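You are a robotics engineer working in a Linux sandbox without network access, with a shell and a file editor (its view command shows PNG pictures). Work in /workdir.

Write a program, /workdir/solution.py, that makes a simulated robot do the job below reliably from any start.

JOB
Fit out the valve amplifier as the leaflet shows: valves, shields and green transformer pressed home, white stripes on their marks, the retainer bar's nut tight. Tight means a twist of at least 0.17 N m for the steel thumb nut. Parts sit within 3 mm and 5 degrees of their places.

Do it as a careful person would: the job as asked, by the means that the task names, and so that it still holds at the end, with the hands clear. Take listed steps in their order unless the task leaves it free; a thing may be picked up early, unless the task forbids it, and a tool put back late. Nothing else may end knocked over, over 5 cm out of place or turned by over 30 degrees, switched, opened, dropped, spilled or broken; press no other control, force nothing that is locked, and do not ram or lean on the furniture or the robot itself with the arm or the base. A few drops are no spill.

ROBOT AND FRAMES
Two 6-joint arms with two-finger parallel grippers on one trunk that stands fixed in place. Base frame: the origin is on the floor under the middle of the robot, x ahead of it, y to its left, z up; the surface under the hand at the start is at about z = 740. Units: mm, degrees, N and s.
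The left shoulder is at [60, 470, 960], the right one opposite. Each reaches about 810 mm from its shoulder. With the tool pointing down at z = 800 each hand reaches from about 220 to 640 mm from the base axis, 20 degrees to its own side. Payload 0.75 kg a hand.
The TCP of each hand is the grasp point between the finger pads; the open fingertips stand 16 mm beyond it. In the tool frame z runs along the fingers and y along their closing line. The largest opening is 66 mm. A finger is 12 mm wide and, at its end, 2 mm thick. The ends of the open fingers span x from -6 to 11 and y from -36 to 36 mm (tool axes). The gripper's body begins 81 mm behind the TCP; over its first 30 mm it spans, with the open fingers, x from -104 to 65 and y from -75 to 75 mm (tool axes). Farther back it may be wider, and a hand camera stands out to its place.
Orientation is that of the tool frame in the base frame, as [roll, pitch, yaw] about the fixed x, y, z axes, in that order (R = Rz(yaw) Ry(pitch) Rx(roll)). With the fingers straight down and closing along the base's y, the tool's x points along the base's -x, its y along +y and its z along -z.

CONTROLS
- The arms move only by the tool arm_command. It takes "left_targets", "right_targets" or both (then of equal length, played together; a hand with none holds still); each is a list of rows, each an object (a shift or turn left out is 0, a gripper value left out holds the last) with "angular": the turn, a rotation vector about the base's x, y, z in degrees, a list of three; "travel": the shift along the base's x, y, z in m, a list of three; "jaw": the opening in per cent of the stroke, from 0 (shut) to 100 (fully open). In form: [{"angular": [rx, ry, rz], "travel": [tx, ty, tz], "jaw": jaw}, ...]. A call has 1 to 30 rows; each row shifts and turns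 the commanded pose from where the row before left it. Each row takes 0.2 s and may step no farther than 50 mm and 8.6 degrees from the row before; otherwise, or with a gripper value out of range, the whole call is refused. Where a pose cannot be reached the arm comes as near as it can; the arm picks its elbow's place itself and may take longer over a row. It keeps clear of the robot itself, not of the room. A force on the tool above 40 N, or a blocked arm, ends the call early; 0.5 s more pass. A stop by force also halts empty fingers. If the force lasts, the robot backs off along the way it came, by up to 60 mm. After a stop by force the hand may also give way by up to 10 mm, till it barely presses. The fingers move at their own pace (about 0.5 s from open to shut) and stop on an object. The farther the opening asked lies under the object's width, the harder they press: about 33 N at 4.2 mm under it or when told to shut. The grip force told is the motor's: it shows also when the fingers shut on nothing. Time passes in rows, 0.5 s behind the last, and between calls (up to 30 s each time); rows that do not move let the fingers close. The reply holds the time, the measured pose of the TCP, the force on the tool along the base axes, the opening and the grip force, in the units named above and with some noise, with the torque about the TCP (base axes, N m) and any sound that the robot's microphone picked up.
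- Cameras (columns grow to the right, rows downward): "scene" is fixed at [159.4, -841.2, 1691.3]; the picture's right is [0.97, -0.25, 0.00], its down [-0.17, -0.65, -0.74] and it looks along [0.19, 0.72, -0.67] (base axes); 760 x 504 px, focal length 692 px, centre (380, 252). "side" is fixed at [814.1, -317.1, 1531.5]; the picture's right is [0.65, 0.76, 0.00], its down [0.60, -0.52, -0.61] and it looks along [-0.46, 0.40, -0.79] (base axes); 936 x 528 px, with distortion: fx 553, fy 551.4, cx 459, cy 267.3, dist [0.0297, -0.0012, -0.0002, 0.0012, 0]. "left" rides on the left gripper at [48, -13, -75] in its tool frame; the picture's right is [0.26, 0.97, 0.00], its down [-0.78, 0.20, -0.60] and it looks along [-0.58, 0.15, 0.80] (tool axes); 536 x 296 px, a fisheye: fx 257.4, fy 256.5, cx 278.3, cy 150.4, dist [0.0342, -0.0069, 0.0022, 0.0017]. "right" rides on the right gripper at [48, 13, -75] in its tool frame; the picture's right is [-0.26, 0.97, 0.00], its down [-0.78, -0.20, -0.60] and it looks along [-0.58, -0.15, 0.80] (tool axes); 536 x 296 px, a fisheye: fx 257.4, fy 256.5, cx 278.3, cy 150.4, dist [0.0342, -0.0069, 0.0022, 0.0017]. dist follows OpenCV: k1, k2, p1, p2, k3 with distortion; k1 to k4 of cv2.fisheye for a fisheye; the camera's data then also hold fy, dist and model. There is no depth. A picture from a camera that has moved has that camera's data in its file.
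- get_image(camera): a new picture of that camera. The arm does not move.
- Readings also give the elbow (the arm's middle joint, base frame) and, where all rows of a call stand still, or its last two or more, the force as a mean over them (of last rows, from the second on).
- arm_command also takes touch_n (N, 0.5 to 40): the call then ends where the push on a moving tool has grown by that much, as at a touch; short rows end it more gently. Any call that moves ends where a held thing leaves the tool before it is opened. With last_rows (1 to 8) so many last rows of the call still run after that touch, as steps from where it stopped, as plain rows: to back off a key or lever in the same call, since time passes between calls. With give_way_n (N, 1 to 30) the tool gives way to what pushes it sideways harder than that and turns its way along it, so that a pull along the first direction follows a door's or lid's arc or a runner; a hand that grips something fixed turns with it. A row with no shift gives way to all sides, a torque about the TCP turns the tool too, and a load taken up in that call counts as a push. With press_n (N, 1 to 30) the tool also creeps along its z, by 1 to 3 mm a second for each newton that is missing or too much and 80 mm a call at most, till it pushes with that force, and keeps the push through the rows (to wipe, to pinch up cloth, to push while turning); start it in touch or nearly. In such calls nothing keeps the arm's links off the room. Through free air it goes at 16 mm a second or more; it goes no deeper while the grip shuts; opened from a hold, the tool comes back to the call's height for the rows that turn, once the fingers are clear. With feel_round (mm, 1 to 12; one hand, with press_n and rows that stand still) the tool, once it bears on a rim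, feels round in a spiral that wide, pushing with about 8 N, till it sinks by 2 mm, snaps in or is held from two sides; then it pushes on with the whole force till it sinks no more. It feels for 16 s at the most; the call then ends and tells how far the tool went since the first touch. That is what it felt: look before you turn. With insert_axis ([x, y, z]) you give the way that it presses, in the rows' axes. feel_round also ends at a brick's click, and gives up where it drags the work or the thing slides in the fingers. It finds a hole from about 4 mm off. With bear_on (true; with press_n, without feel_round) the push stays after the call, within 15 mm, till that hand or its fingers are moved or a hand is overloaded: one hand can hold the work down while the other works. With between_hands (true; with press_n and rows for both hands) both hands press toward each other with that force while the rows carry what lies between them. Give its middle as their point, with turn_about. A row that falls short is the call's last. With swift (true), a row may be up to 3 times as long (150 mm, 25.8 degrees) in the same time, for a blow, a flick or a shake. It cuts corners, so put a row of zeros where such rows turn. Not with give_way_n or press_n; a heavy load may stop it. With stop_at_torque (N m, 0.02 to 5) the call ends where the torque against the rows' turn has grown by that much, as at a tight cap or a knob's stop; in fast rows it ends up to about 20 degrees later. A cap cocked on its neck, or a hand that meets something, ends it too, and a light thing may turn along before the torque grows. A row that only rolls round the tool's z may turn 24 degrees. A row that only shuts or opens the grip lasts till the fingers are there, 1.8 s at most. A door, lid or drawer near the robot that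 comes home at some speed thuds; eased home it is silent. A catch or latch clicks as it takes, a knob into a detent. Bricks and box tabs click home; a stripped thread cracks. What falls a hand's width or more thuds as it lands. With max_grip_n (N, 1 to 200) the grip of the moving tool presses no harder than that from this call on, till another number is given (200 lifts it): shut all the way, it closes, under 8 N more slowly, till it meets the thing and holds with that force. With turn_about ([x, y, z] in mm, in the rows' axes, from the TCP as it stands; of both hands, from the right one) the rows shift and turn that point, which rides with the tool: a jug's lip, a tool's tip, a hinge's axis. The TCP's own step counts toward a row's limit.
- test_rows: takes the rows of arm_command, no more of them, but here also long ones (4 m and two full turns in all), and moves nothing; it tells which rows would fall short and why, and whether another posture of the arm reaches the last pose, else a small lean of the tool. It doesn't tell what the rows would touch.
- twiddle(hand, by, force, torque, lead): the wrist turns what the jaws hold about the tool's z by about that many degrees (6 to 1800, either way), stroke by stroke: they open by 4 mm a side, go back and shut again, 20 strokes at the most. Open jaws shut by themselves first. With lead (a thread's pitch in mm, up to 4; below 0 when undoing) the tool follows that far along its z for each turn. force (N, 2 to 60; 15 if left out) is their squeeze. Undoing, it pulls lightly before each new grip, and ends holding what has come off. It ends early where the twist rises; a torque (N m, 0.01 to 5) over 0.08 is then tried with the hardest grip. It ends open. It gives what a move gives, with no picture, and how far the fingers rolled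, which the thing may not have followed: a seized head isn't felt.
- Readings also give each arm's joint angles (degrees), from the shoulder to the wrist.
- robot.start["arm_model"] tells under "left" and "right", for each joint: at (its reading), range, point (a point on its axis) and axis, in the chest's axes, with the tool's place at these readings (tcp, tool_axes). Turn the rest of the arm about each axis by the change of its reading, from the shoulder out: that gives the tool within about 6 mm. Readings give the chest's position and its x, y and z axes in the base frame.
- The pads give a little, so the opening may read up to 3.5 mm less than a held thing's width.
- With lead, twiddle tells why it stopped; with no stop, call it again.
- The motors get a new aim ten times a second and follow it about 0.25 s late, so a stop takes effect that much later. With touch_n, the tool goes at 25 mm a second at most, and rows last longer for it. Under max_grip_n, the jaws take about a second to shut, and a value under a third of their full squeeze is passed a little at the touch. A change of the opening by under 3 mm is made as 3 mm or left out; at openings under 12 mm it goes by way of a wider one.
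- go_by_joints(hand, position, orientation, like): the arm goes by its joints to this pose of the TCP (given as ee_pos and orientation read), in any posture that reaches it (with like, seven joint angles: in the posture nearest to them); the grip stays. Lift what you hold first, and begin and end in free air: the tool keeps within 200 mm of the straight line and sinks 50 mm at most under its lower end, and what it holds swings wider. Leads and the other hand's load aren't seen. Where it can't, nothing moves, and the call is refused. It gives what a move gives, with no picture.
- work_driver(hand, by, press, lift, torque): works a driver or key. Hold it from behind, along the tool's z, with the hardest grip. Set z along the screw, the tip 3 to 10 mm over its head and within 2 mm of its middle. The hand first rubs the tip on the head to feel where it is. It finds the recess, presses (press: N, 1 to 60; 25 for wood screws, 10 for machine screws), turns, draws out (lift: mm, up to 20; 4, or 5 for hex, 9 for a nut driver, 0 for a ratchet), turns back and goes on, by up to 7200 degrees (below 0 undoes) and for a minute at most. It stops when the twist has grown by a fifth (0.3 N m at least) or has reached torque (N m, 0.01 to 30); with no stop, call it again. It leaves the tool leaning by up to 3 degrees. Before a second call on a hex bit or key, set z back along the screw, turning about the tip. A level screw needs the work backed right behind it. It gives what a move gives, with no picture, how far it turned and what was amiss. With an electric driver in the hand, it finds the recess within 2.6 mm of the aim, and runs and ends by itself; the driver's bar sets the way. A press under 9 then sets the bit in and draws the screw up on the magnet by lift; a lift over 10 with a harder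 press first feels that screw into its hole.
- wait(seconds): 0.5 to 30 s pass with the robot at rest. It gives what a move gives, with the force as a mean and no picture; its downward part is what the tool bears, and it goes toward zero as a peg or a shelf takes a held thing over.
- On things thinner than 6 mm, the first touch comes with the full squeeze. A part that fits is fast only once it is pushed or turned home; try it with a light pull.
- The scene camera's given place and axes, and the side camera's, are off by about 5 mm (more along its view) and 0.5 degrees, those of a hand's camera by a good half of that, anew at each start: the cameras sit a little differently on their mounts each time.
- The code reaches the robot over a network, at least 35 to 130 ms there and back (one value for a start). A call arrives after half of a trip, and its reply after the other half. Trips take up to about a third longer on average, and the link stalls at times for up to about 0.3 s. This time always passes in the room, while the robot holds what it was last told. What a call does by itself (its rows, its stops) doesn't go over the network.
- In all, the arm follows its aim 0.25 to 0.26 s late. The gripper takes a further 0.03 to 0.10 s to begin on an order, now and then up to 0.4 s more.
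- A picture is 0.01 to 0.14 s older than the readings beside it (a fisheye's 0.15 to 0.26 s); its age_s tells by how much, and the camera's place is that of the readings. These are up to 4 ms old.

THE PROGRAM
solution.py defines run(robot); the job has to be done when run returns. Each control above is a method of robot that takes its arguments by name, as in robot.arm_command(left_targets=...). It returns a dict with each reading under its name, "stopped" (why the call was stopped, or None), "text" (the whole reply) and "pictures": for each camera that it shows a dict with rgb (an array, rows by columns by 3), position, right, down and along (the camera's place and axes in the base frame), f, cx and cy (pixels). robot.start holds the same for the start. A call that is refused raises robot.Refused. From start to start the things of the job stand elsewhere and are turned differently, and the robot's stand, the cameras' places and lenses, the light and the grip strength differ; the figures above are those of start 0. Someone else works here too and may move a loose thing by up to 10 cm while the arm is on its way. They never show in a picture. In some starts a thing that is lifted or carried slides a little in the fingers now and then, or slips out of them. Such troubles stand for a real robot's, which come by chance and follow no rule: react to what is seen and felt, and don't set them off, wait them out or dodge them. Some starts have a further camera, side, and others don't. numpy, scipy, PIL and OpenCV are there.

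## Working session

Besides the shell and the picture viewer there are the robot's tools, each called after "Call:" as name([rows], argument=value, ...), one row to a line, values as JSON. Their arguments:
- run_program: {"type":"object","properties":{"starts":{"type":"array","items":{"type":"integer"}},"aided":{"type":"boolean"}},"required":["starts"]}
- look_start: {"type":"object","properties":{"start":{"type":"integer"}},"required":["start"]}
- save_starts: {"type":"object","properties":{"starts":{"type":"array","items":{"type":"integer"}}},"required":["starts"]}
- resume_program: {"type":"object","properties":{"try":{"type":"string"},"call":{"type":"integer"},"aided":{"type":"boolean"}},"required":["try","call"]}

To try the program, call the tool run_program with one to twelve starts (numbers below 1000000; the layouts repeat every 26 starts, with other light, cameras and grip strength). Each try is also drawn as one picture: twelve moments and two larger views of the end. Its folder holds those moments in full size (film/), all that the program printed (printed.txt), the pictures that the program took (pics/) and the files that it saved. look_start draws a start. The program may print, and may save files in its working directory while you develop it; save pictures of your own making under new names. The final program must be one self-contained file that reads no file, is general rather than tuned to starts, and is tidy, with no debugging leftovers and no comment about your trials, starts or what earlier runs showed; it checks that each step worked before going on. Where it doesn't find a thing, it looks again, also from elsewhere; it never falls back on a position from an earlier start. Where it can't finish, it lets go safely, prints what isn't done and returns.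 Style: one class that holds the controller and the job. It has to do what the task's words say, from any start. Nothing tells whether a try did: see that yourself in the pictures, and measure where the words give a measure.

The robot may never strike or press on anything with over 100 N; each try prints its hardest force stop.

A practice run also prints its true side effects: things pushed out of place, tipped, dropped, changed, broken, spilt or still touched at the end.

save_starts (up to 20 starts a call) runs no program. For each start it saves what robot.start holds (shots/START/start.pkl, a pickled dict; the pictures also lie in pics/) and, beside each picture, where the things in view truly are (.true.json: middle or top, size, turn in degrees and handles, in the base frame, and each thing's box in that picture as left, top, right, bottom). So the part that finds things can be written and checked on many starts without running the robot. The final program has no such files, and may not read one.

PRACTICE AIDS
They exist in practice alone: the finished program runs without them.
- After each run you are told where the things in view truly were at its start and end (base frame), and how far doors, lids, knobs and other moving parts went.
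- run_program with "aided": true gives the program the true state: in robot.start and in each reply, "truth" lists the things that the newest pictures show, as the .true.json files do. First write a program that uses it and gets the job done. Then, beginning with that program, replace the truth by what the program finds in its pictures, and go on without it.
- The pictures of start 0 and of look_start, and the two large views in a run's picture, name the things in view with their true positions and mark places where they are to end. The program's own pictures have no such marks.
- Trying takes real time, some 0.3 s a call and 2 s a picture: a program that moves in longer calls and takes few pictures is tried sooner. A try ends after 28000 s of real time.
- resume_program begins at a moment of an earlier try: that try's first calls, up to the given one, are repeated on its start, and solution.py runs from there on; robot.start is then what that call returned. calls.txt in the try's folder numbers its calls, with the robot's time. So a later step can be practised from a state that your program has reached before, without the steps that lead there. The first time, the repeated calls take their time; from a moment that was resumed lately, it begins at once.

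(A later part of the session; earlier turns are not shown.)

```bash
cd /workdir; ls; wc -l src/*; cat src/00_head.py src/05_init.py src/10_arm.py
```

```text
dev
pics
runs
shots
solution.py
src
src_047
start0
   152 src/00_head.py
    10 src/05_init.py
   327 src/10_arm.py
   170 src/20_see.py
   207 src/30_amp.py
   256 src/35_parts.py
   121 src/40_survey.py
    90 src/50_plan.py
   209 src/60_grasp.py
   284 src/70_handle.py
   224 src/75_fit.py
    97 src/80_job.py
     2 src/99_run.py
  2149 total
"""Fits out the valve amplifier with two soft arms and their hand cameras.

Lengths are in mm, angles in degrees.  The arms are calibrated on the amplifier
itself, and all places are kept in that calibrated frame.
"""
import re
from types import SimpleNamespace as Record

import cv2
import numpy as np
from scipy import ndimage
from scipy.spatial.transform import Rotation

SIDES = ("left", "right")
UP = np.array([0.0, 0.0, 1.0])
TABLE = 740.0

# The arms: link lengths, joint ranges, friction band (half, degrees), stiffness (N m a degree),
# sag (degrees for each m of the hand's lever) and the middle of the pads in the tool frame.
UPPER_ARM, FOREARM, HAND, ELBOW_BEND = 305.94, 300.0, 200.0, 11.31
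JOINT_LOW = np.array([-165.0, -95.0, 20.0, -160.0, 7.0, -163.0])
JOINT_HIGH = np.array([165.0, 69.3, 168.0, 160.0, 118.0, 163.0])
FRICTION = np.array([0.14, 1.07, 0.41, 0.17, 0.18, 0.17])
STIFFNESS = np.array([2.5, 2.6, 6.0, 0.6, 0.8, 0.5])
RUN_UP = np.array([0.6, 0.0, 0.0, 1.2, 1.2, 0.0])
FELT, SHOULDER_ZERO = np.array([False, True, True, False, False, False]), 0.3
SAG = np.array([0.0, 2.06, 0.57, 3.0, 2.6, 0.0])
PAD = np.array([3.0, 0.0, 6.0])
STROKE = 66.0
# The front and the top of the beam that carries the arms.
BEAM_FRONT, BEAM_TOP = 184.0, 840.0

# Outline of a fingertip as its camera sees it, in tool axes, y from the pad.
FINGER_OUTLINE = np.array([[13.7, 14.45, -12.0], [7.7, 3.45, 16.0], [7.7, 0.0, 16.0], [-1.5, 0.0, 16.0], [-14.6, 3.6, -20.0]])
# Cross sections of a finger: z, x from and to, y from and to.
FINGER_SECTIONS = np.array([[16, -2, 10, 0, 2], [0, -8, 12, 1, 8], [-20, -17, 17, 3, 18], [-45, -27, 29, 5, 25], [-66, -20, 20, 6, 25]], float)
# The rest of the hand as boxes: x, y and z from and to.
HAND_BOXES = [(-20, 20, -76, 76, -95, -68), (-38, 20, -27, 27, -130, -95), (-112, -55, -30, 30, -130, -90), (-55, -38, -20, 20, -130, -105),
              (20, 62, -24, 24, -92, -70), (-30, 30, -30, 30, -215, -130)]

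# The amplifier in its own frame: x along the rows of sockets, the marks point to -y.
DECK, DECK_HALF, RIM = 790.0, np.array([111.7, 74.5]), 802.0
SOCKETS = {"green": [(80.0, -41.0)], "large": [(74.0, 41.0), (0.0, 41.0)], "small": [(26.0, -41.0), (-26.0, -41.0), (-78.0, -41.0)]}
RINGS = {"green": (9.8, 17.5), "large": (9.8, 17.5), "small": (6.3, 11.7)}
POST, POST_SHOULDER, POST_TOP = (37.0, 41.0), 884.0, 905.0
PITCH, NUT_RUN, TIGHT = 1.0, 6.0, 0.28
MAINS, MAINS_HALF, MAINS_TOP = (-77.0, 41.0), (31.0, 28.0), 850.0

# The parts: radius, height, where the pads may take them (along the heading, above the foot),
# how far along the fingers, and the height of the foot at home.
SHAPES = {
    "small": Record(radius=10.4, height=56.0, grips=[(0, 27), (0, 35), (0, 43)], depth=6.0, home=795.5),
    "large": Record(radius=16.5, height=95.0, grips=[(0, 44), (0, 59), (0, 74)], depth=6.0, home=791.5),
    "green": Record(radius=16.5, height=61.0, grips=[(0, 30), (0, 42), (0, 54)], depth=6.0, home=791.5),
    "shield": Record(radius=14.0, height=66.0, grips=[(0, 32), (0, 45), (0, 58)], depth=6.0, home=790.0),
    "bar": Record(radius=17.0, height=8.0, grips=[(-36, 5), (-45, 5), (36, 5)], depth=12.0, home=POST_SHOULDER),
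    "nut": Record(radius=12.0, height=14.0, grips=[(0, 11.0)], depth=12.0, home=POST_SHOULDER + 8.0),
}
NAMES = {"small": "small valve", "large": "large valve", "green": "green transformer", "shield": "shield", "bar": "retainer bar", "nut": "thumb nut"}
COUNTS = {"green": 1, "large": 2, "small": 3, "shield": 3, "bar": 1, "nut": 1}
STAGES = {"green": 0, "large": 0, "small": 0, "shield": 1, "bar": 2, "nut": 3}
BAR_HALF, BAY_HALF, SMALL_MIDDLE = 56.0, 215.0, 27.0
FIELD_LOW, FIELD_STEP, FIELD_SIZE = np.array([200.0, -640.0, TABLE]), 6.0, (100, 210, 28)
LEANS, TURN_STEP, OPENING = np.arange(-145.0, 146.0, 5.0), 7.5, 11.0
# Doubt about where a stripe is, in degrees: good enough to carry the part, to press it, and a mere guess.
SURE, FAIR, GUESS = 2.3, 6.0, 45.0
# The parts that are turned in their seats, and by how much at the least.
TURNED = {"green": SURE, "large": SURE, "nut": 90.0}


class Trouble(Exception):
    """A step did not work out; the message says which."""


def spin(axis, angle):
    """Rotation matrix about the x (0), y (1) or z (2) axis; angle may be an array."""
    angle = np.radians(angle)
    i, j = (axis + 1) % 3, (axis + 2) % 3
    matrix = np.zeros(np.shape(angle) + (3, 3))
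    matrix[..., axis, axis] = 1.0
    matrix[..., i, i] = matrix[..., j, j] = np.cos(angle)
    matrix[..., j, i] = np.sin(angle)
    matrix[..., i, j] = -np.sin(angle)
    return matrix


def twist(vector):
    return cv2.Rodrigues(np.radians(np.asarray(vector, float)))[0]


def untwist(matrix):
    return Rotation.from_matrix(matrix).as_rotvec(degrees=True)


def attitude(heading, lean):
    """Tool axes with the fingers level with each other, pointing `lean` away from straight down."""
    return spin(2, heading) @ spin(1, -np.asarray(lean, float)) @ np.diag([-1.0, 1.0, -1.0])


def wrap(angle):
    return (angle + 180.0) % 360.0 - 180.0


def unit(vectors):
    return vectors / (np.linalg.norm(vectors, axis=-1, keepdims=True) + 1e-12)


def bearing(vector):
    return np.degrees(np.arctan2(vector[..., 1], vector[..., 0]))


def compass(angle):
    angle = np.radians(angle)
    return np.stack([np.cos(angle), np.sin(angle), np.zeros_like(angle)], -1)


def rings(*circles, at=0.0):
    """Points on level circles, each given by its radius and height."""
    return np.vstack([radius * compass(np.arange(0.0, 360.0, 7.5)) + (at, 0.0, z) for radius, z in circles])


def slab(half_x, half_y, *heights):
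    return np.array([(x, y, z) for x in (-half_x, half_x) for y in (-half_y, half_y) for z in heights])


# How the things look, as convex pieces: points, the layer that is higher inside, edge points, slack in mm.
# Glass and mirrors have edges of either sign; a valve's cap comes first, as it hides what lies behind it.
LOOKS = {
    "small": [(rings((10.1, 44.0), (7.5, 50.0), (1.5, 52.8)), "edge", 32, 0.1), (rings((10.4, 7.0), (10.4, 44.0)), "edge", 40, 0.1),
              (rings((6.0, 15.0), (6.0, 39.0)), "edge", 28, 1.0), (rings((6.0, 15.0), (6.0, 39.0)), "-light", 16, 1.0),
              (rings((4.5, 51.4), (1.5, 52.8)), "-edge", 16, 3.0)],
    "large": [(rings(*((15.5 * np.cos(a), 79.0 + 15.5 * np.sin(a)) for a in np.linspace(0.0, 1.5, 9))), "edge", 32, 0.1),
              (rings((15.8, 33.0), (15.8, 79.0)), "edge", 32, 0.1), (rings((9.5, 31.0), (9.5, 79.0)), "-light", 16, 2.0),
              (rings((16.5, 11.0), (16.5, 31.0)), "-light", 24, 0.1), (rings((16.5, 11.0), (16.5, 31.0)), "edge", 24, 0.1)],
    "green": [(rings((16.5, 11.0), (16.5, 61.0)), "green", 48, 0.1)],
    "shield": [(rings((13.8, 0.0), (13.8, 64.5), (12.3, 66.0)), "any", 32, 0.2), (rings((12.3, 66.0)), "any", 16, 0.2), (rings((5.65, 66.0)), "-light", 24, 0.0)],
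    "nut": [(rings((12.0, 4.0), (12.0, 14.0)), "any", 20, 0.3), (rings((11.7, 14.0)), "any", 16, 0.3), (rings((3.0, 14.0)), "-light", 16, 0.1)],
    "bar": [(slab(BAR_HALF, 17.0, 0.0, 8.0), "warm", 48, 0.1), (rings((13.0, 8.0), at=-37.0), "any", 12, 0.1),
            (rings((13.0, 8.0), at=37.0), "any", 12, 0.1), (rings((3.3, 8.0)), "-light", 8, 0.1)],
    "rack": [(slab(105.0, 55.0, 0.0, 22.0), "warm", 64, 0.5)],
}
# The stripes on the keyed parts: radii, heights, degrees to clear ground beside them, and how squarely they must be seen.
STRIPES = {"large": [(16.7, np.linspace(14.0, 28.0, 6), 13, 0.4), (16.0, np.linspace(48.0, 72.0, 6), 11, 0.9)],
           "green": [(16.7, np.linspace(20.0, 56.0, 6), 13, 0.4), (np.linspace(9.0, 14.0, 6), 61.0, 22, 0.35)]}
# What gives a thing away: the height of a spot on its axis, a layer, its least value there, and the step of the search.
TELLTALES = {"small": (33.0, "-light", 0.17, 2.5), "large": (22.0, "-light", 0.25, 3.0), "green": (40.0, "green", 0.25, 4.0),
             "shield": (66.0, "-light", 0.3, 2.5), "nut": (14.0, "-light", 0.2, 1.5), "bar": (8.0, "warm", 0.4, 4.0), "rack": (22.0, "warm", 0.55, 8.0)}


class Fitter:
    """The controller and the job."""

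    def __init__(self, robot):
        self.robot = robot
        self.arms = {side: self.make_arm(side) for side in SIDES}
        self.body, self.outlines = self.body_cloud(), {}
        self.amp, self.sightings = None, []
        self.middle, self.front, self.back = 0.0, 240.0, 700.0
        self.parts, self.fixtures, self.field = [], [], np.full(FIELD_SIZE, 99.0, np.float32)
        self.lost, self.rounds, self.pops, self.failures = [], 0, [], {}
        self.take_readings(robot.start)

    # ---------------------------------------------------------------- kinematics

    def make_arm(self, side):
        sign = -1.0 if side == "left" else 1.0
        return Record(side=side, sign=sign, shoulder=np.array([60.0, -470.0 * sign, 960.0]), error=np.zeros(15), mount=None, tips=[],
                      joints=None, aim=None, slid=np.zeros(6), gap=STROKE, holds=None, view=None, amp=None, grey=np.full(3, 140.0, np.float32))

    @staticmethod
    def forward(arm, joints):
        """Tool place and axes, and a point and the axis of each joint."""
        axes, place, points, directions = np.eye(3), arm.shoulder, [], []
        links = ((0, 0, 0), (60.0, 0, 300.0), (0, 0, FOREARM), (0, 0, 0), (0, 0, 0), (0, 0, HAND))
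        for angle, axis, link in zip(joints, (2, 1, 1, 2, 1, 2), links):
            sign = arm.sign if axis == 2 else 1.0
            points.append(place)
            directions.append(sign * axes[:, axis])
            axes = axes @ spin(axis, sign * angle)
            place = place + axes @ link
        return place, axes, np.array(points), np.array(directions)

    @staticmethod
    def inverse(arm, place, axes, near=None):
        """Joint angles for one tool pose or many, with the wrist turned as `near` has it, and the stretch."""
        wrist = place - axes[..., 2] * HAND - arm.shoulder
        stretch = np.linalg.norm(wrist, axis=-1)
        span = np.minimum(stretch, UPPER_ARM + FOREARM - 0.01)
        lift = np.degrees(np.arccos((UPPER_ARM ** 2 + span ** 2 - FOREARM ** 2) / (2 * UPPER_ARM * span)))
        bend = np.degrees(np.arccos((span ** 2 - UPPER_ARM ** 2 - FOREARM ** 2) / (2 * UPPER_ARM * FOREARM)))
        shoulder = np.degrees(np.arccos(wrist[..., 2] / stretch)) - lift - ELBOW_BEND
        elbow = bend + ELBOW_BEND
        rest = np.swapaxes(spin(2, bearing(wrist)) @ spin(1, shoulder + elbow), -1, -2) @ axes
        roll = arm.sign * bearing(rest[..., 2])
        pitch = np.degrees(np.arccos(np.clip(rest[..., 2, 2], -1, 1)))
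        turn = arm.sign * np.degrees(np.arctan2(rest[..., 2, 1], -rest[..., 2, 0]))
        flip = np.abs(wrap(roll - (0.0 if near is None else near[3]))) > (135.0 if near is None else 90.0)
        joints = [arm.sign * bearing(wrist), shoulder, elbow, wrap(roll + 180 * flip), np.where(flip, -pitch, pitch), wrap(turn + 180 * flip)]
        return np.stack(joints, -1), stretch

    def levers(self, arm, joints):
        """How far the weight of the hand bears on the shoulder, elbow and wrist, in m beyond the usual."""
        place, _, points, directions = self.forward(arm, joints)
        lever = -np.cross(directions, place - points)[:, 2] / 1000.0
        return lever[[1, 2, 4]] - (0.55, 0.35, 0.08)

    def offsets(self, arm, joints):
        """What the joints truly stand at, less what they read."""
        offsets = arm.error[:6].copy()
        offsets[[1, 2, 4]] += arm.error[6:9] * self.levers(arm, joints)
        return offsets

    def tool_pose(self, arm, joints=None):
        joints = arm.joints if joints is None else joints
        return self.forward(arm, joints + self.offsets(arm, joints))[:2]

    def joints_for(self, arm, place, axes, near=None):
        joints = self.inverse(arm, place, axes, near)[0]
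        return joints - self.offsets(arm, joints - arm.error[:6])

    # ---------------------------------------------------------------- motion

    def take_readings(self, reply):
        for arm in self.arms.values():
            read = np.delete(np.array(reply[arm.side + "_joint angles"], float), 2)
            axes = Rotation.from_euler("xyz", reply[arm.side + "_orientation"], degrees=True).as_matrix()
            fine = self.inverse(arm, np.array(reply[arm.side + "_ee_pos"], float), axes, read)[0]
            arm.joints = fine if np.abs(fine - read).max() < 2.0 else read
            arm.gap = reply[arm.side + "_gripper_width"]
            arm.aim = arm.joints if arm.aim is None else arm.aim
        self.reply = reply

    def commanded(self, arm, aim):
        """The pose to ask for, so that the joints aim at these angles in spite of their sag."""
        place, axes, points, directions = self.forward(arm, aim)
        sag = -SAG * np.cross(directions, place - 80.0 * axes[:, 2] - points)[:, 2] / 1000.0
        sag[1] -= 1.78 * np.cross(directions[1], points[2] - points[1])[2] / 1000.0
        return self.forward(arm, aim - sag)[:2]

    def send(self, arm, aims, jaw=None, rest=0, **options):
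        """Carries the motors' aim through these joint angles; tells why the arm stopped early, if so."""
        rows, aim = [], arm.aim
        before = self.commanded(arm, aim)
        for aim in aims:
            after = self.commanded(arm, aim)
            shift, turn = after[0] - before[0], untwist(after[1] @ before[1].T)
            parts = int(max(np.linalg.norm(shift) / 49.0, np.linalg.norm(turn) / 8.5)) + 1
            rows += [{"travel": (shift / parts / 1000.0).tolist(), "angular": (turn / parts).tolist()} for _ in range(parts)]
            before, arm.slid = after, np.zeros(6)
        rows += [{"travel": [0.0, 0.0, 0.0]} for _ in range(rest)]
        if jaw is not None:
            rows[0]["jaw"] = float(np.clip(100.0 * jaw / STROKE, 0.0, 100.0))
        for first in range(0, len(rows), 30):
            self.take_readings(self.robot.arm_command(**{arm.side + "_targets": rows[first:first + 30]}, **options))
            self.listen(arm)
            short = max(map(float, re.findall(r"short by ([\d.]+) mm", self.reply["text"])), default=0.0)
            if self.reply["stopped"] or short > 4.0:
                arm.aim = arm.joints
                return self.reply["stopped"] or "out of reach"
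        arm.aim = aim
        return None

    def listen(self, arm):
        """Keeps account by ear: a pop casts doubt on the fitted parts near the hand; a snap takes that back, or else tells that the held part is home."""
        for sound in re.findall("snap|pop", " ".join(re.findall("heard.*", self.reply["text"]))):
            if sound == "pop":
                place, axes = self.tool_pose(arm)
                hand = place + np.vstack([self.finger_cloud(arm.gap), self.body, *([arm.holds.cloud] if arm.holds else [])]) @ axes.T
                fitted = [part for part in self.parts if (part.home or part.others is not None) and STAGES[part.kind] < 2 and not self.cover_of(part)]
                near = self.by_distance(hand, fitted, 14.0)
                self.pops.append([(part, part.home, part.others) for part in near[:1]])
                self.suspect(near)
            elif self.pops:
                for part, home, others in self.pops.pop():
                    part.home, part.others = home, others
            elif arm.holds and arm.holds.seat:
                arm.holds.home, arm.holds.others = arm.holds.seat, None

    def by_distance(self, points, parts, most):
        """The parts that come this close to some points, the nearest first."""
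        gaps = [self.distance(points, [part.solid]).min() for part in parts]
        return [parts[index] for index in np.argsort(gaps) if gaps[index] < most]

    @staticmethod
    def suspect(parts):
        """Has the first of these parts pressed again; the others follow if it turns out to be still in."""
        if parts:
            parts[0].home, parts[0].others = None, parts[1:]

    def cover_of(self, part):
        """The shield that is fast over a small valve, if any."""
        shields = (other for other in self.parts if other.kind == "shield" and (other.home or other.others is not None))
        return next((shield for shield in shields if part.kind == "small" and shield.seat == part.seat), None)

    def follow(self, arm, path, **options):
        """Moves through these joint angles in free air, leading each joint by its friction."""
        self.feel_trail(arm)
        start = last = arm.joints
        lead = np.where((arm.slid != 0) & ~FELT, arm.slid, np.clip(arm.aim - start, -FRICTION, FRICTION))
        arm.aim, aims = np.where(FELT | bool(arm.holds and arm.holds.seat), arm.aim, start + lead), []
        for joints in path:
            moves = np.abs(joints - last) > (0.02, 0.06, 0.06, 0.06, 0.06, 0.1)
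            lead = np.where(moves, np.sign(joints - last) * FRICTION, lead)
            last = np.where(moves, joints, last)
            aims.append(last + lead)
        stopped = self.send(arm, aims, **options)
        if stopped:
            raise Trouble(f"the {arm.side} arm was stopped: {stopped}")
        arm.slid = lead * ((np.abs(arm.joints - start) > 0.3) & (np.sign(arm.joints - start) == np.sign(lead)))

    def straight(self, arm, place, axes, step=20.0, start=None):
        """Joint angles along a straight line of the tool."""
        joints = arm.joints if start is None else start
        here, now = self.tool_pose(arm, joints)
        turn = untwist(axes @ now.T)
        count = int(max(np.linalg.norm(place - here) / step, np.linalg.norm(turn) / 6.0)) + 1
        path = []
        for share in np.arange(1, count + 1) / count:
            joints = self.joints_for(arm, here + share * (place - here), twist(share * turn) @ now, joints)
            path.append(joints)
        return path

    def swing(self, arm, goal, start=None):
        """Joint angles from here to a goal, all joints together, easing in and out."""
        start = arm.joints if start is None else start
        way = np.linalg.norm(self.forward(arm, goal)[0] - self.forward(arm, start)[0])
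        count = int(max(way / 35.0, np.max(np.abs(goal - start) / (5, 5, 7, 10, 7, 9)))) + 2
        shares = np.arange(1, count + 1) / count
        return [start + (goal - start) * share for share in shares - 0.06 * np.sin(2 * np.pi * shares)]

    def move(self, arm, place, axes, step=20.0, **options):
        self.follow(arm, self.straight(arm, place, axes, step), **options)

    def spot(self, arm, point=PAD):
        """Where a point of the tool frame is now."""
        place, axes = self.tool_pose(arm)
        return place + axes @ point

    def slopes(self, arm, spot):
        """How far a spot that rides with the hand goes for a degree of each joint."""
        _, _, points, directions = self.forward(arm, arm.joints + self.offsets(arm, arm.joints))
        return np.radians(np.cross(directions, spot - points).T)

    def fine_change(self, arm, spot, shift):
        """Joint changes that shift a spot a little, with the sticky elbow held still."""
        slopes = self.slopes(arm, spot) * (1, 1, 0, 1, 1, 0)
        return np.linalg.solve(slopes.T @ slopes + np.diag([0.05, 0.05, 1, 0.2, 0.05, 1]), slopes.T @ shift)

    def held_up(self, arm):
        self.relax(arm)
        return Trouble(f"the {arm.side} hand is held up by something")

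    def settle(self, arm, point, goal, within=1.2, height=1.8):
        """Brings a point of the tool frame to rest near a goal in free air."""
        before = np.inf
        for attempt in range(5):
            place, axes = self.tool_pose(arm)
            miss = goal - place - axes @ point
            if np.hypot(*miss[:2]) < within + 0.2 * attempt and abs(miss[2]) < height + 0.2 * attempt:
                return
            if np.linalg.norm(miss) > max(11.0, 0.7 * before):
                raise self.held_up(arm)
            before = np.linalg.norm(miss) if np.linalg.norm(miss) > 5.0 else np.inf
            if np.isfinite(before):
                self.move(arm, place + miss, axes, 8.0, rest=2)
            else:
                self.follow(arm, [arm.joints + self.fine_change(arm, goal, miss * (0.8, 0.8, abs(miss[2]) > 0.7 * height))], rest=1)

    def aim_over(self, arm, point, goal):
        """Brings a point to where the shoulder alone leads it down to a goal; as the joints stick, each try takes a run-up."""
        aim = np.where(RUN_UP > 0, arm.joints + FRICTION, arm.aim)
        for attempt in range(9):
            here = self.spot(arm, point)
            slopes = self.slopes(arm, here)
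            level = np.eye(3) - np.outer(slopes[:, 1], UP) / slopes[2, 1]
            miss, slopes = level @ (goal - here), level @ slopes * (RUN_UP > 0)
            if np.linalg.norm(miss) < 0.6 + 0.07 * attempt:
                return
            if attempt > 2 and np.linalg.norm(miss) > 5.5:
                raise self.held_up(arm)
            change = np.linalg.solve(slopes.T @ slopes + np.diag([0.5, 1, 1, 0.2, 0.1, 1]), slopes.T @ miss)
            aim = aim + change * (0.5 if attempt else 0.8)
            self.send(arm, [aim - RUN_UP * share for share in (1.0, 0.5, 0.0)], rest=1)

    def set_jaw(self, arm, gap, rest=3):
        self.send(arm, [], jaw=gap, rest=rest)

    # ---------------------------------------------------------------- touch

    def strain(self, arm, spot, force):
        """How far the joints give when the arm pushes down on a spot with this force."""
        return np.degrees(self.slopes(arm, spot)).T @ (-UP * force) / 1000.0 / STIFFNESS

    def bearing_on(self, arm, spot, joints, force):
        """The aim at which the arm, held at these angles, pushes down on a spot with this force."""
        return joints + self.strain(arm, spot, force) + FRICTION * (0, 1, 0, 0, 0, 0)

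    def relax(self, arm, push=0.0):
        """Takes the strain off the arm, but for this share of the shoulder's friction, downward."""
        self.feel_trail(arm)
        aim = arm.joints + push * FRICTION * np.eye(6)[1]
        if np.abs(aim - arm.aim).max() > 0.1:
            self.send(arm, [aim], rest=1)

    def lower(self, arm, point, goal, axes):
        """Lets a point of the hand down to just over a goal in stages; tells whether nothing held it up."""
        while self.spot(arm, point)[2] > goal[2] + 5.0:
            stage = np.append(goal[:2], max(self.spot(arm, point)[2] - 15.0, goal[2] + 2.5))
            self.move(arm, stage - axes @ point, axes, 6.0, rest=2)
            if self.spot(arm, point)[2] > stage[2] + 5.0 and self.touch_down(arm, point, stage + 3.0 * UP) > 2.0:
                self.relax(arm)
                return False
        return True

    def feel_trail(self, arm):
        """Blends what their torques tell of the shoulder's and the elbow's aim into what is believed of it."""
        place, axes, points, directions = self.forward(arm, arm.joints)
        force = np.array(self.reply.get(arm.side + "_mean force") or self.reply[arm.side + "_force"], float)
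        torques = self.reply[arm.side + "_torque"] + np.cross(place - HAND * axes[:, 2] - points, force) / 1000.0
        news = arm.joints - np.sum(torques * directions, axis=1) / STIFFNESS - arm.aim
        bend = news[2] - 0.7 * np.clip(news[2], -0.4, 0.4)
        lift = news[1] + SHOULDER_ZERO + 0.5 * bend
        arm.aim = arm.aim + (0.0, 0.45 * np.clip(lift, -0.5, 0.5) + lift - np.clip(lift, -0.9, 0.9) - 0.5 * bend, bend, 0.0, 0.0, 0.0)

    def touch_down(self, arm, point, goal, steer=True):
        """Lets a point of the hand sink toward a goal with a light push at most; gives the height that is left."""
        step, sinking = 5.0, 2.0
        for _ in range(12):
            here = self.spot(arm, point)
            if here[2] < goal[2] + 0.5:
                break
            self.feel_trail(arm)
            change = np.eye(6)[1] * (step - sinking * steer) / -self.slopes(arm, here)[2, 1]
            change += steer * self.fine_change(arm, here, np.append(np.clip(goal - here, -1.5, 1.5)[:2], -sinking))
            self.send(arm, [np.where(np.abs(change) > 0.02, arm.joints + change + np.sign(change) * FRICTION, arm.aim)], rest=2)
            sunk = here[2] - self.spot(arm, point)[2]
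            if sunk < 0.8 and step > 5.0:
                break
            step, sinking = (5.0, min(0.7 * sunk, 4.0)) if sunk > 0.8 else (9.0, 0.5)
        return self.spot(arm, point)[2] - goal[2]

    def seek(self, arm, point, goal, widest):
        """Slides a lightly pressed point round a goal in a widening spiral; tells whether it dropped."""
        here = self.spot(arm, point)
        base, bias = arm.joints + self.fine_change(arm, here, (goal - here) * (1, 1, 0) - 2.0 * UP), np.zeros(3)
        for first in range(1, int(10 * widest) - 8, 4):
            steps = np.arange(first, first + 4.0)
            spots = (0.8 + 0.1 * steps)[:, None] * compass(30.0 * steps)
            changes = [self.fine_change(arm, here, spot + bias) for spot in spots]
            self.send(arm, [self.bearing_on(arm, here, base + change + 0.8 * np.sign(change) * FRICTION * (1, 0, 0, 1, 1, 0), 2.0) for change in changes])
            if self.spot(arm, point)[2] < here[2] - 2.0:
                return True
            bias = np.clip(bias + 0.4 * (goal + spots[-1] - self.spot(arm, point)) * (1, 1, 0), -3.0, 3.0)
        return False

    def hop(self, arm, point, goal):
        """Lets a point sink past a goal; from a rim it is lifted and set down on the likeliest spot not yet tried. Tells whether it got by."""
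        cells, target, still = goal + self.grid(*[np.arange(-2.4, 2.5, 0.3)] * 2, 0.0), goal, 0
        chance = np.exp(-0.7 * np.sum((cells - goal) ** 2, axis=-1))
        for _ in range(64):
            here = self.spot(arm, point)
            if here[2] < goal[2] - 4.5:
                return True
            if still == 2:
                chance *= 1.0 - 0.8 * np.exp(-2.0 * np.sum((cells - here)[..., :2] ** 2, axis=-1))
                target = cells.reshape(-1, 3)[ndimage.gaussian_filter(chance, 1.0).argmax()]
            self.feel_trail(arm)
            miss, rise = (target - here) * (1, 1, 0) * (still != 1), 2.0 if still == 2 else -4.0
            aim = arm.aim + self.fine_change(arm, here, 0.6 * miss / max(np.linalg.norm(miss), 1.0))
            aim[1] = arm.joints[1] + rise / self.slopes(arm, here)[2, 1] - np.sign(rise) * FRICTION[1]
            self.send(arm, [aim], rest=2)
            still = 0 if self.spot(arm, point)[2] < here[2] - 0.6 else (still + 1) % 3
        return False

    def land(self, arm, point, mouth, depth, widest=3.5):
        """Sets a point of the held part down at a mouth and feels for it; gives how far the point has sunk in."""
        self.aim_over(arm, point, mouth)
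        self.touch_down(arm, point, mouth - 3.5 * UP, False)
        if self.spot(arm, point)[2] < mouth[2] - 3.0 or self.seek(arm, point, mouth, widest):
            self.touch_down(arm, point, np.append(self.spot(arm, point)[:2], mouth[2] - depth))
        return mouth[2] - self.spot(arm, point)[2]

    def press(self, arm, home):
        """Pushes the held part straight down ever harder, till it is heard to be home or no more is allowed."""
        base, part = arm.joints, arm.holds
        for force in (6.0, 10.0, 13.0, 16.0, 19.0, 22.0, 25.0, 28.0):
            miss = self.spot(arm, part.inside[0]) - home
            if part.home or miss[2] < -7.0 or np.hypot(*miss[:2]) > 7.0 or self.send(arm, [self.bearing_on(arm, home, base, force)], rest=2):
                break
```

```bash
cd /workdir; cat src/75_fit.py src/80_job.py src/99_run.py
```

```text
    # ---------------------------------------------------------------- putting parts on the amplifier

    def sight_again(self, views):
        """Corrects the amplifier's pose as this hand sees it; once the bar is on, that tells best where the post is."""
        arm, views = views[0].arm, [self.past_load(view) for view in views]
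        sighting = self.sight_amp(views, arm.amp, (3.0, 0.7), (7, 3, 2, 1.5))
        if self.filled("bar", POST):
            foot, frame = self.home_pose("bar", POST, sighting.amp if len(views) == 1 else arm.amp)
            fit = self.fit(views, "bar", foot, frame, (5.0, 5.0, 3.0, 1.0, 1.0, 8.0) if len(views) == 1 else (2.0, 2.0, 1.0, 1.0, 1.0, 8.0), (7, 3, 2))
            if fit.share > 0.45:
                arm.amp = (fit.foot - sighting.amp[1] @ np.append(POST, POST_SHOULDER - DECK), sighting.amp[1])
                return
        if sighting.share > 0.45:
            arm.amp = sighting.amp
        elif len(views) == 1:
            self.lost.append(self.amp[0])
            raise Trouble("the amplifier is not where it was")

    def line_up(self, arm, spot, level):
        """Brings the held part's foot over a spot of the amplifier by sight."""
        part, arm.amp = arm.holds, self.amp
        frame, merit = self.best_turn(arm, *self.home_pose(part.kind, spot), False)
        if merit < min(part.merit, 0.0) - 3.0:
            raise Trouble(f"the {NAMES[part.kind]} is held wrongly for its place")
        frame = arm.amp[1].T @ frame

        def over(height):
            return self.hand_for(part, self.on_amp(*spot, level + height, arm.amp), arm.amp[1] @ frame)

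        points = self.on_amp(*spot, level) + rings({"bar": (45.0, -35.0), "nut": (30.0, -13.0), "shield": (26.0, RIM - level)}.get(part.kind, (20.0, 0.0)))[::4]
        self.travel(arm, self.vantage(arm, *over(14.0), points, self.solids(part)), rest=2)
        views = [self.inspect(arm)]
        self.sight_again(views)
        self.travel(arm, self.joints_for(arm, *over(14.0)), rest=2)
        self.sight_again(views + [self.inspect(arm)])
        self.move(arm, *over(6.0), 6.0, rest=2)
        self.settle(arm, part.inside[0], self.on_amp(*spot, level + 6.0, arm.amp), 4.0, 2.0)

    def turn_of(self, arm, part, frame):
        """How far the part in this hand is turned about the upright of these axes."""
        return bearing(frame.T @ self.held_pose(arm, part.inside)[1][:, 0])

    def free_turns(self, arm, part, foot, frame):
        """How far the hand can go round a seated part, either way from where it is."""
        turns = np.arange(-240.0, 241.0, 4.0)
        places, axes = self.hand_for(part, foot, frame @ spin(2, self.turn_of(arm, part, frame) + turns))
        merit = self.rate(arm, part.kind, foot, frame, places, axes, self.solids(part))
        free = merit > min(merit[50:71].max() - 2.5, 2.0, merit[60] - 0.3)
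        return -4.0 * np.argmin(np.append(free[59::-1], False)), 4.0 * np.argmin(np.append(free[61:], False))

    def swivel(self, arm, foot, frame, angle, **options):
        """Carries the hand round the axis of the seated part that it holds, bearing on it lightly."""
        part, strain = arm.holds, self.strain(arm, foot, 2.0)
        start, joints, path = self.turn_of(arm, part, frame), arm.joints, []
        count = int(abs(angle) / 6.0) + 1
        for share in np.arange(1, count + 1) / count:
            joints = self.joints_for(arm, *self.hand_for(part, foot, frame @ spin(2, start + share * angle)), joints)
            path.append(joints + strain)
        self.follow(arm, path, rest=2, **options)

    def regrip(self, arm, foot, frame, angle):
        """Lets a seated part go and takes it again this much farther round."""
        part = arm.holds
        self.put_at(part, foot, frame @ spin(2, self.turn_of(arm, part, frame)))
        self.release(arm)
        part.inside = (part.planned[0], part.planned[1] @ spin(2, bearing(part.planned[1].T @ part.inside[1][:, 0]) - angle))
        self.set_jaw(arm, self.opening_for(arm, part, *self.hand_for(part, foot, part.frame)), 1)
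        self.reach_for(arm, part)
        self.clasp(arm, part)

    def turn_by(self, arm, foot, frame, angle):
        """Turns a seated part, with new grips where the hand runs out of room."""
        part = arm.holds
        for _ in range(16):
            low, high = self.free_turns(arm, part, foot, frame)
            step = np.clip(angle, low - 2.0, high + 2.0)
            if abs(step) < min(abs(angle), 12.0):
                self.regrip(arm, foot, frame, np.clip(-angle - 12.0 * np.sign(angle), low, high))
                continue
            before = self.turn_of(arm, part, frame)
            self.swivel(arm, foot, frame, step)
            angle -= step + wrap(self.turn_of(arm, part, frame) - before - step)
            if abs(angle) < 0.7:
                return
        raise Trouble(f"there is no room to turn the {NAMES[part.kind]}")

    def stripe_to_mark(self, arm, foot, frame):
        """Turns a seated part till its stripe is at the mark, and reads it anew where the camera has it in view."""
        part = arm.holds
        for _ in range(4):
            self.read_stripe(part, [self.inspect(arm, False)])
            turn = self.turn_of(arm, part, frame)
            if abs(turn) < 1.2:
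                break
            self.turn_by(arm, foot, frame, -turn)
            if part.doubt > FAIR:
                break
        if part.doubt > FAIR:
            raise Trouble(f"the stripe of the {NAMES[part.kind]} has to be looked at again")

    def stripe_miss(self, part):
        """Looks at a fitted part from the side of its mark; gives how far the stripe is off it."""
        part.doubt, part.looked = 20.0, np.zeros(360)
        arm = self.view_stripe(part)
        miss = bearing(self.home_pose(part.kind, part.seat, arm.amp)[1].T @ part.frame[:, 0]) * (part.doubt < FAIR)
        self.put_at(part, *self.home_pose(part.kind, part.seat))
        part.doubt = 1.0
        return miss

    def true_up(self, part):
        """Checks the stripe of a fitted part; while it is off its mark, the part is twisted loose and pressed home anew."""
        for _ in range(3):
            miss = self.stripe_miss(part)
            if abs(miss) < 2.7:
                return
            move = self.grip_in_place(part)
            self.take(move)
            arm, foot = move.arm, self.spot(move.arm, part.inside[0])
            self.turn_by(arm, foot, self.home_pose(part.kind, part.seat, arm.amp)[1], -miss)
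            part.others = None
            self.touch_down(arm, part.inside[0], foot - 2.0 * UP, False)
            self.press_home(arm, foot)

    def plug_in(self, arm, spot):
        """Seats the held valve or transformer in its socket, turns it to its mark and presses it home."""
        part = arm.holds
        if not part.seat:
            self.line_up(arm, spot, RIM)
            sunk = self.land(arm, part.inside[0], self.on_amp(*spot, RIM, arm.amp), RIM - SHAPES[part.kind].home)
            if sunk < (1.5 if part.kind == "small" else 5.0):
                raise Trouble(f"the {NAMES[part.kind]} did not go into its socket")
            part.seat = spot
        foot = self.spot(arm, part.inside[0])
        if part.kind in STRIPES and part.others is None:
            self.stripe_to_mark(arm, foot, self.home_pose(part.kind, spot, arm.amp)[1])
        self.touch_down(arm, part.inside[0], foot - 2.0 * UP, part.kind not in STRIPES)
        self.press_home(arm, foot)
        if part.kind in STRIPES:
            self.true_up(part)

    def press_home(self, arm, foot):
        """Presses the seated part till it snaps in; one that was in before and only doubted need not snap."""
        part = arm.holds
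        self.press(arm, foot)
        if not part.home:
            if part.others is None:
                part.doubt = max(part.doubt, 2.0 * FAIR)
                raise Trouble(f"the {NAMES[part.kind]} did not snap in")
            self.suspect(part.others)
        self.leave_home(arm, part.seat)

    def leave_home(self, arm, spot):
        part = arm.holds
        part.seat, part.home, part.others = spot, spot, None
        self.put_at(part, *self.home_pose(part.kind, spot))
        self.release(arm)

    def cover(self, arm, spot):
        """Lowers the held shield over a small valve, which a touch from the side would loosen, and presses it onto the socket."""
        part, top = arm.holds, SHAPES["small"].home + SHAPES["small"].height
        if not part.seat:
            self.line_up(arm, spot, top - 2.5)
            point, axes, rim = part.inside[0], self.tool_pose(arm)[1], self.on_amp(*spot, RIM, arm.amp)
            self.aim_over(arm, point, self.on_amp(*spot, top - 10.0, arm.amp))
            if self.touch_down(arm, point, self.on_amp(*spot, top - 7.5, arm.amp), False) > 1.5 or not self.lower(arm, point, rim + 2.0 * UP, axes):
                raise Trouble("the shield does not slide down over its valve")
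            if not self.hop(arm, point, rim):
                raise Trouble("the shield does not go over its socket")
            part.seat = spot
            self.touch_down(arm, point, np.append(self.spot(arm, point)[:2], RIM - 10.0))
            if not self.filled("small", spot):
                raise Trouble("a small valve popped out under its shield")
        self.press_home(arm, self.spot(arm, part.inside[0]))

    def onto_post(self, arm, depth):
        """Lines the hole of the held part up with the post and lets it sink this far."""
        part = arm.holds
        self.line_up(arm, POST, POST_TOP)
        if self.land(arm, part.inside[0], self.on_amp(*POST, POST_TOP, arm.amp), depth) < 3.5:
            raise Trouble(f"the {NAMES[part.kind]} did not go onto the post")

    def lay_bar(self, arm, spot):
        """Lowers the bar over the post till it lies on the post's shoulder and the large valves."""
        self.onto_post(arm, 12.0)
        home, point = self.home_pose("bar", spot, arm.amp)[0], arm.holds.inside[0]
        if self.touch_down(arm, point, home - 2.0 * UP) > 4.5 and not self.seek(arm, point, home, 2.0):
            raise Trouble("the retainer bar does not come down on the valves")
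        self.leave_home(arm, spot)

    def stroke(self, arm, foot, frame, angle):
        """Turns the nut by a stroke; tells whether the twist stopped it."""
        try:
            self.swivel(arm, foot, frame, angle, stop_at_torque=TIGHT)
        except Trouble:
            if "torque" not in (self.reply["stopped"] or ""):
                raise
            return True
        return False

    def screw_on(self, arm, spot):
        """Sets the nut on the post and turns it down, stroke by stroke, till the twist stops it twice running."""
        part = arm.holds
        if not part.seat:
            self.onto_post(arm, 9.0)
            part.seat = spot
        foot, frame, stops = self.spot(arm, part.inside[0]), arm.amp[1], 0
        while part.turned < 2.0 * 360.0 * NUT_RUN / PITCH:
            low, high = self.free_turns(arm, part, foot, frame)
            if high - low < 12.0:
                raise Trouble("there is no room to turn the thumb nut")
            if low > -20.0:
                self.regrip(arm, foot, frame, min(high, 150.0 + low))
                low -= min(high, 150.0 + low)
                foot = foot + 0.6 * (self.spot(arm, part.inside[0]) - foot) * (1, 1, 0)
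            before = self.turn_of(arm, part, frame)
            stops = stops + 1 if self.stroke(arm, foot, frame, low) else 0
            turn = abs(wrap(self.turn_of(arm, part, frame) - before))
            if stops > 1 and turn < 15.0 and part.turned > 180.0 * NUT_RUN / PITCH:
                self.leave_home(arm, spot)
                return
            part.turned += max(turn, 10.0)
            foot = foot + 0.6 * (self.spot(arm, part.inside[0]) - foot) * (1, 1, 0) - UP * PITCH * turn / 360.0 * (part.turned < 360.0 * NUT_RUN / PITCH)
        raise Trouble("the thumb nut does not get tight")

    # ---------------------------------------------------------------- the job

    def take_stock(self, views):
        """Finds the bench, the fixtures and the parts in the views of a survey."""
        self.find_bench(views)
        self.find_fixtures(views)
        self.find_loose(views)
        self.back = max([self.back] + [part.foot[0] + SHAPES[part.kind].radius + 20.0 for part in self.parts])
        for bar in self.loose("bar"):
            self.fixtures.append(np.array([*bar.foot[:2], bearing(bar.frame[:, 0]), 20.0, 24.0, 0.0, TABLE + 20.0]))
        self.failures = dict.fromkeys(self.steps(), 0)

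    def steps(self):
        """The places to fill, in the leaflet's order; where that is free, the awkward ones first."""
        valves = self.in_order([(kind, spot) for kind, spots in SOCKETS.items() for spot in spots])
        return valves + self.in_order([("shield", spot) for spot in SOCKETS["small"]], valves) + [("bar", POST), ("nut", POST)]

    def filled(self, kind, spot):
        return any(part.kind == kind and part.home == spot for part in self.parts)

    def advance(self, kind, spot):
        """Carries one part: to its place, or out of harm's way."""
        if self.lost or not any(part.kind == kind and part.seat in (None, spot) for part in self.parts):
            self.look_again()
        arm = next((arm for arm in self.arms.values() if arm.holds), None)
        if arm is None:
            for part in self.parts:
                if part.kind == kind and kind in STRIPES and part.others is None and not part.home:
                    self.seek_stripe(part)
            move = self.next_move(kind, spot)
            if move.merit < -12.5:
                raise Trouble(f"neither hand can take the {NAMES[kind]} to its place")
            arm = move.arm
            move.part.tried.append((arm, move.axes))
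            self.take(move)
            if move.aside or not move.part.seat:
                self.lift(arm)
            if move.aside:
                return self.set_down(arm, *move.aside)
        elif arm.holds.kind != kind or arm.holds.misses % 2 == 0:
            return self.put_away(arm)
        arm.holds.misses += 1
        return {"shield": self.cover, "bar": self.lay_bar, "nut": self.screw_on}.get(kind, self.plug_in)(arm, spot)

    def recover(self):
        """Gets the hands into free air after a step has gone wrong; a part that is fast, or only turned wrongly, stays in its seat."""
        for arm in self.arms.values():
            part, height = arm.holds, self.tool_pose(arm)[0][2]
            if part and part.seat and (part.home or part.turned or part.others is not None or part.kind in STRIPES and part.doubt > FAIR and part.misses % 3):
                self.put_at(part, *self.held_pose(arm))
                self.release(arm)
            elif part and height < 950.0:
                self.lift(arm)
            elif height < 950.0:
                self.rise(arm, min(height + 80.0, 960.0))

    def work(self):
        """Fills place after place; a step that goes wrong is tried again, or later where the order is free."""
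        troubled = False
        for _ in range(80):
            left = [step for step in self.failures if not self.filled(*step)]
            step = min(left, key=lambda step: (STAGES[step[0]], self.failures[step] // 3), default=None)
            if step is None or self.failures[step] >= 9:
                return
            try:
                if troubled:
                    self.recover()
                troubled = False
                self.advance(*step)
            except (Trouble, self.robot.Refused) as trouble:
                print(f"{NAMES[step[0]]}: {trouble}")
                self.failures[step], troubled = self.failures[step] + 1, True

    def withdraw(self):
        """Puts down what the hands still hold and takes them clear."""
        for attempt in range(3):
            try:
                self.recover()
                for arm in self.arms.values():
                    if arm.holds and attempt < 2:
                        self.put_away(arm)
                    self.retire(arm)
                return
            except (Trouble, self.robot.Refused) as trouble:
                print(trouble)

    def run(self):
        try:
            self.take_stock(self.survey())
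            self.work()
        except (Trouble, self.robot.Refused) as trouble:
            print(trouble)
        self.withdraw()
        left = {kind: count - sum(part.kind == kind and bool(part.home) for part in self.parts) for kind, count in COUNTS.items()}
        left = ", ".join(f"{count} {NAMES[kind]}" for kind, count in left.items() if count)
        print(f"Not fitted: {left}." if left else "The amplifier is fitted out.")
def run(robot):
    Fitter(robot).run()
```

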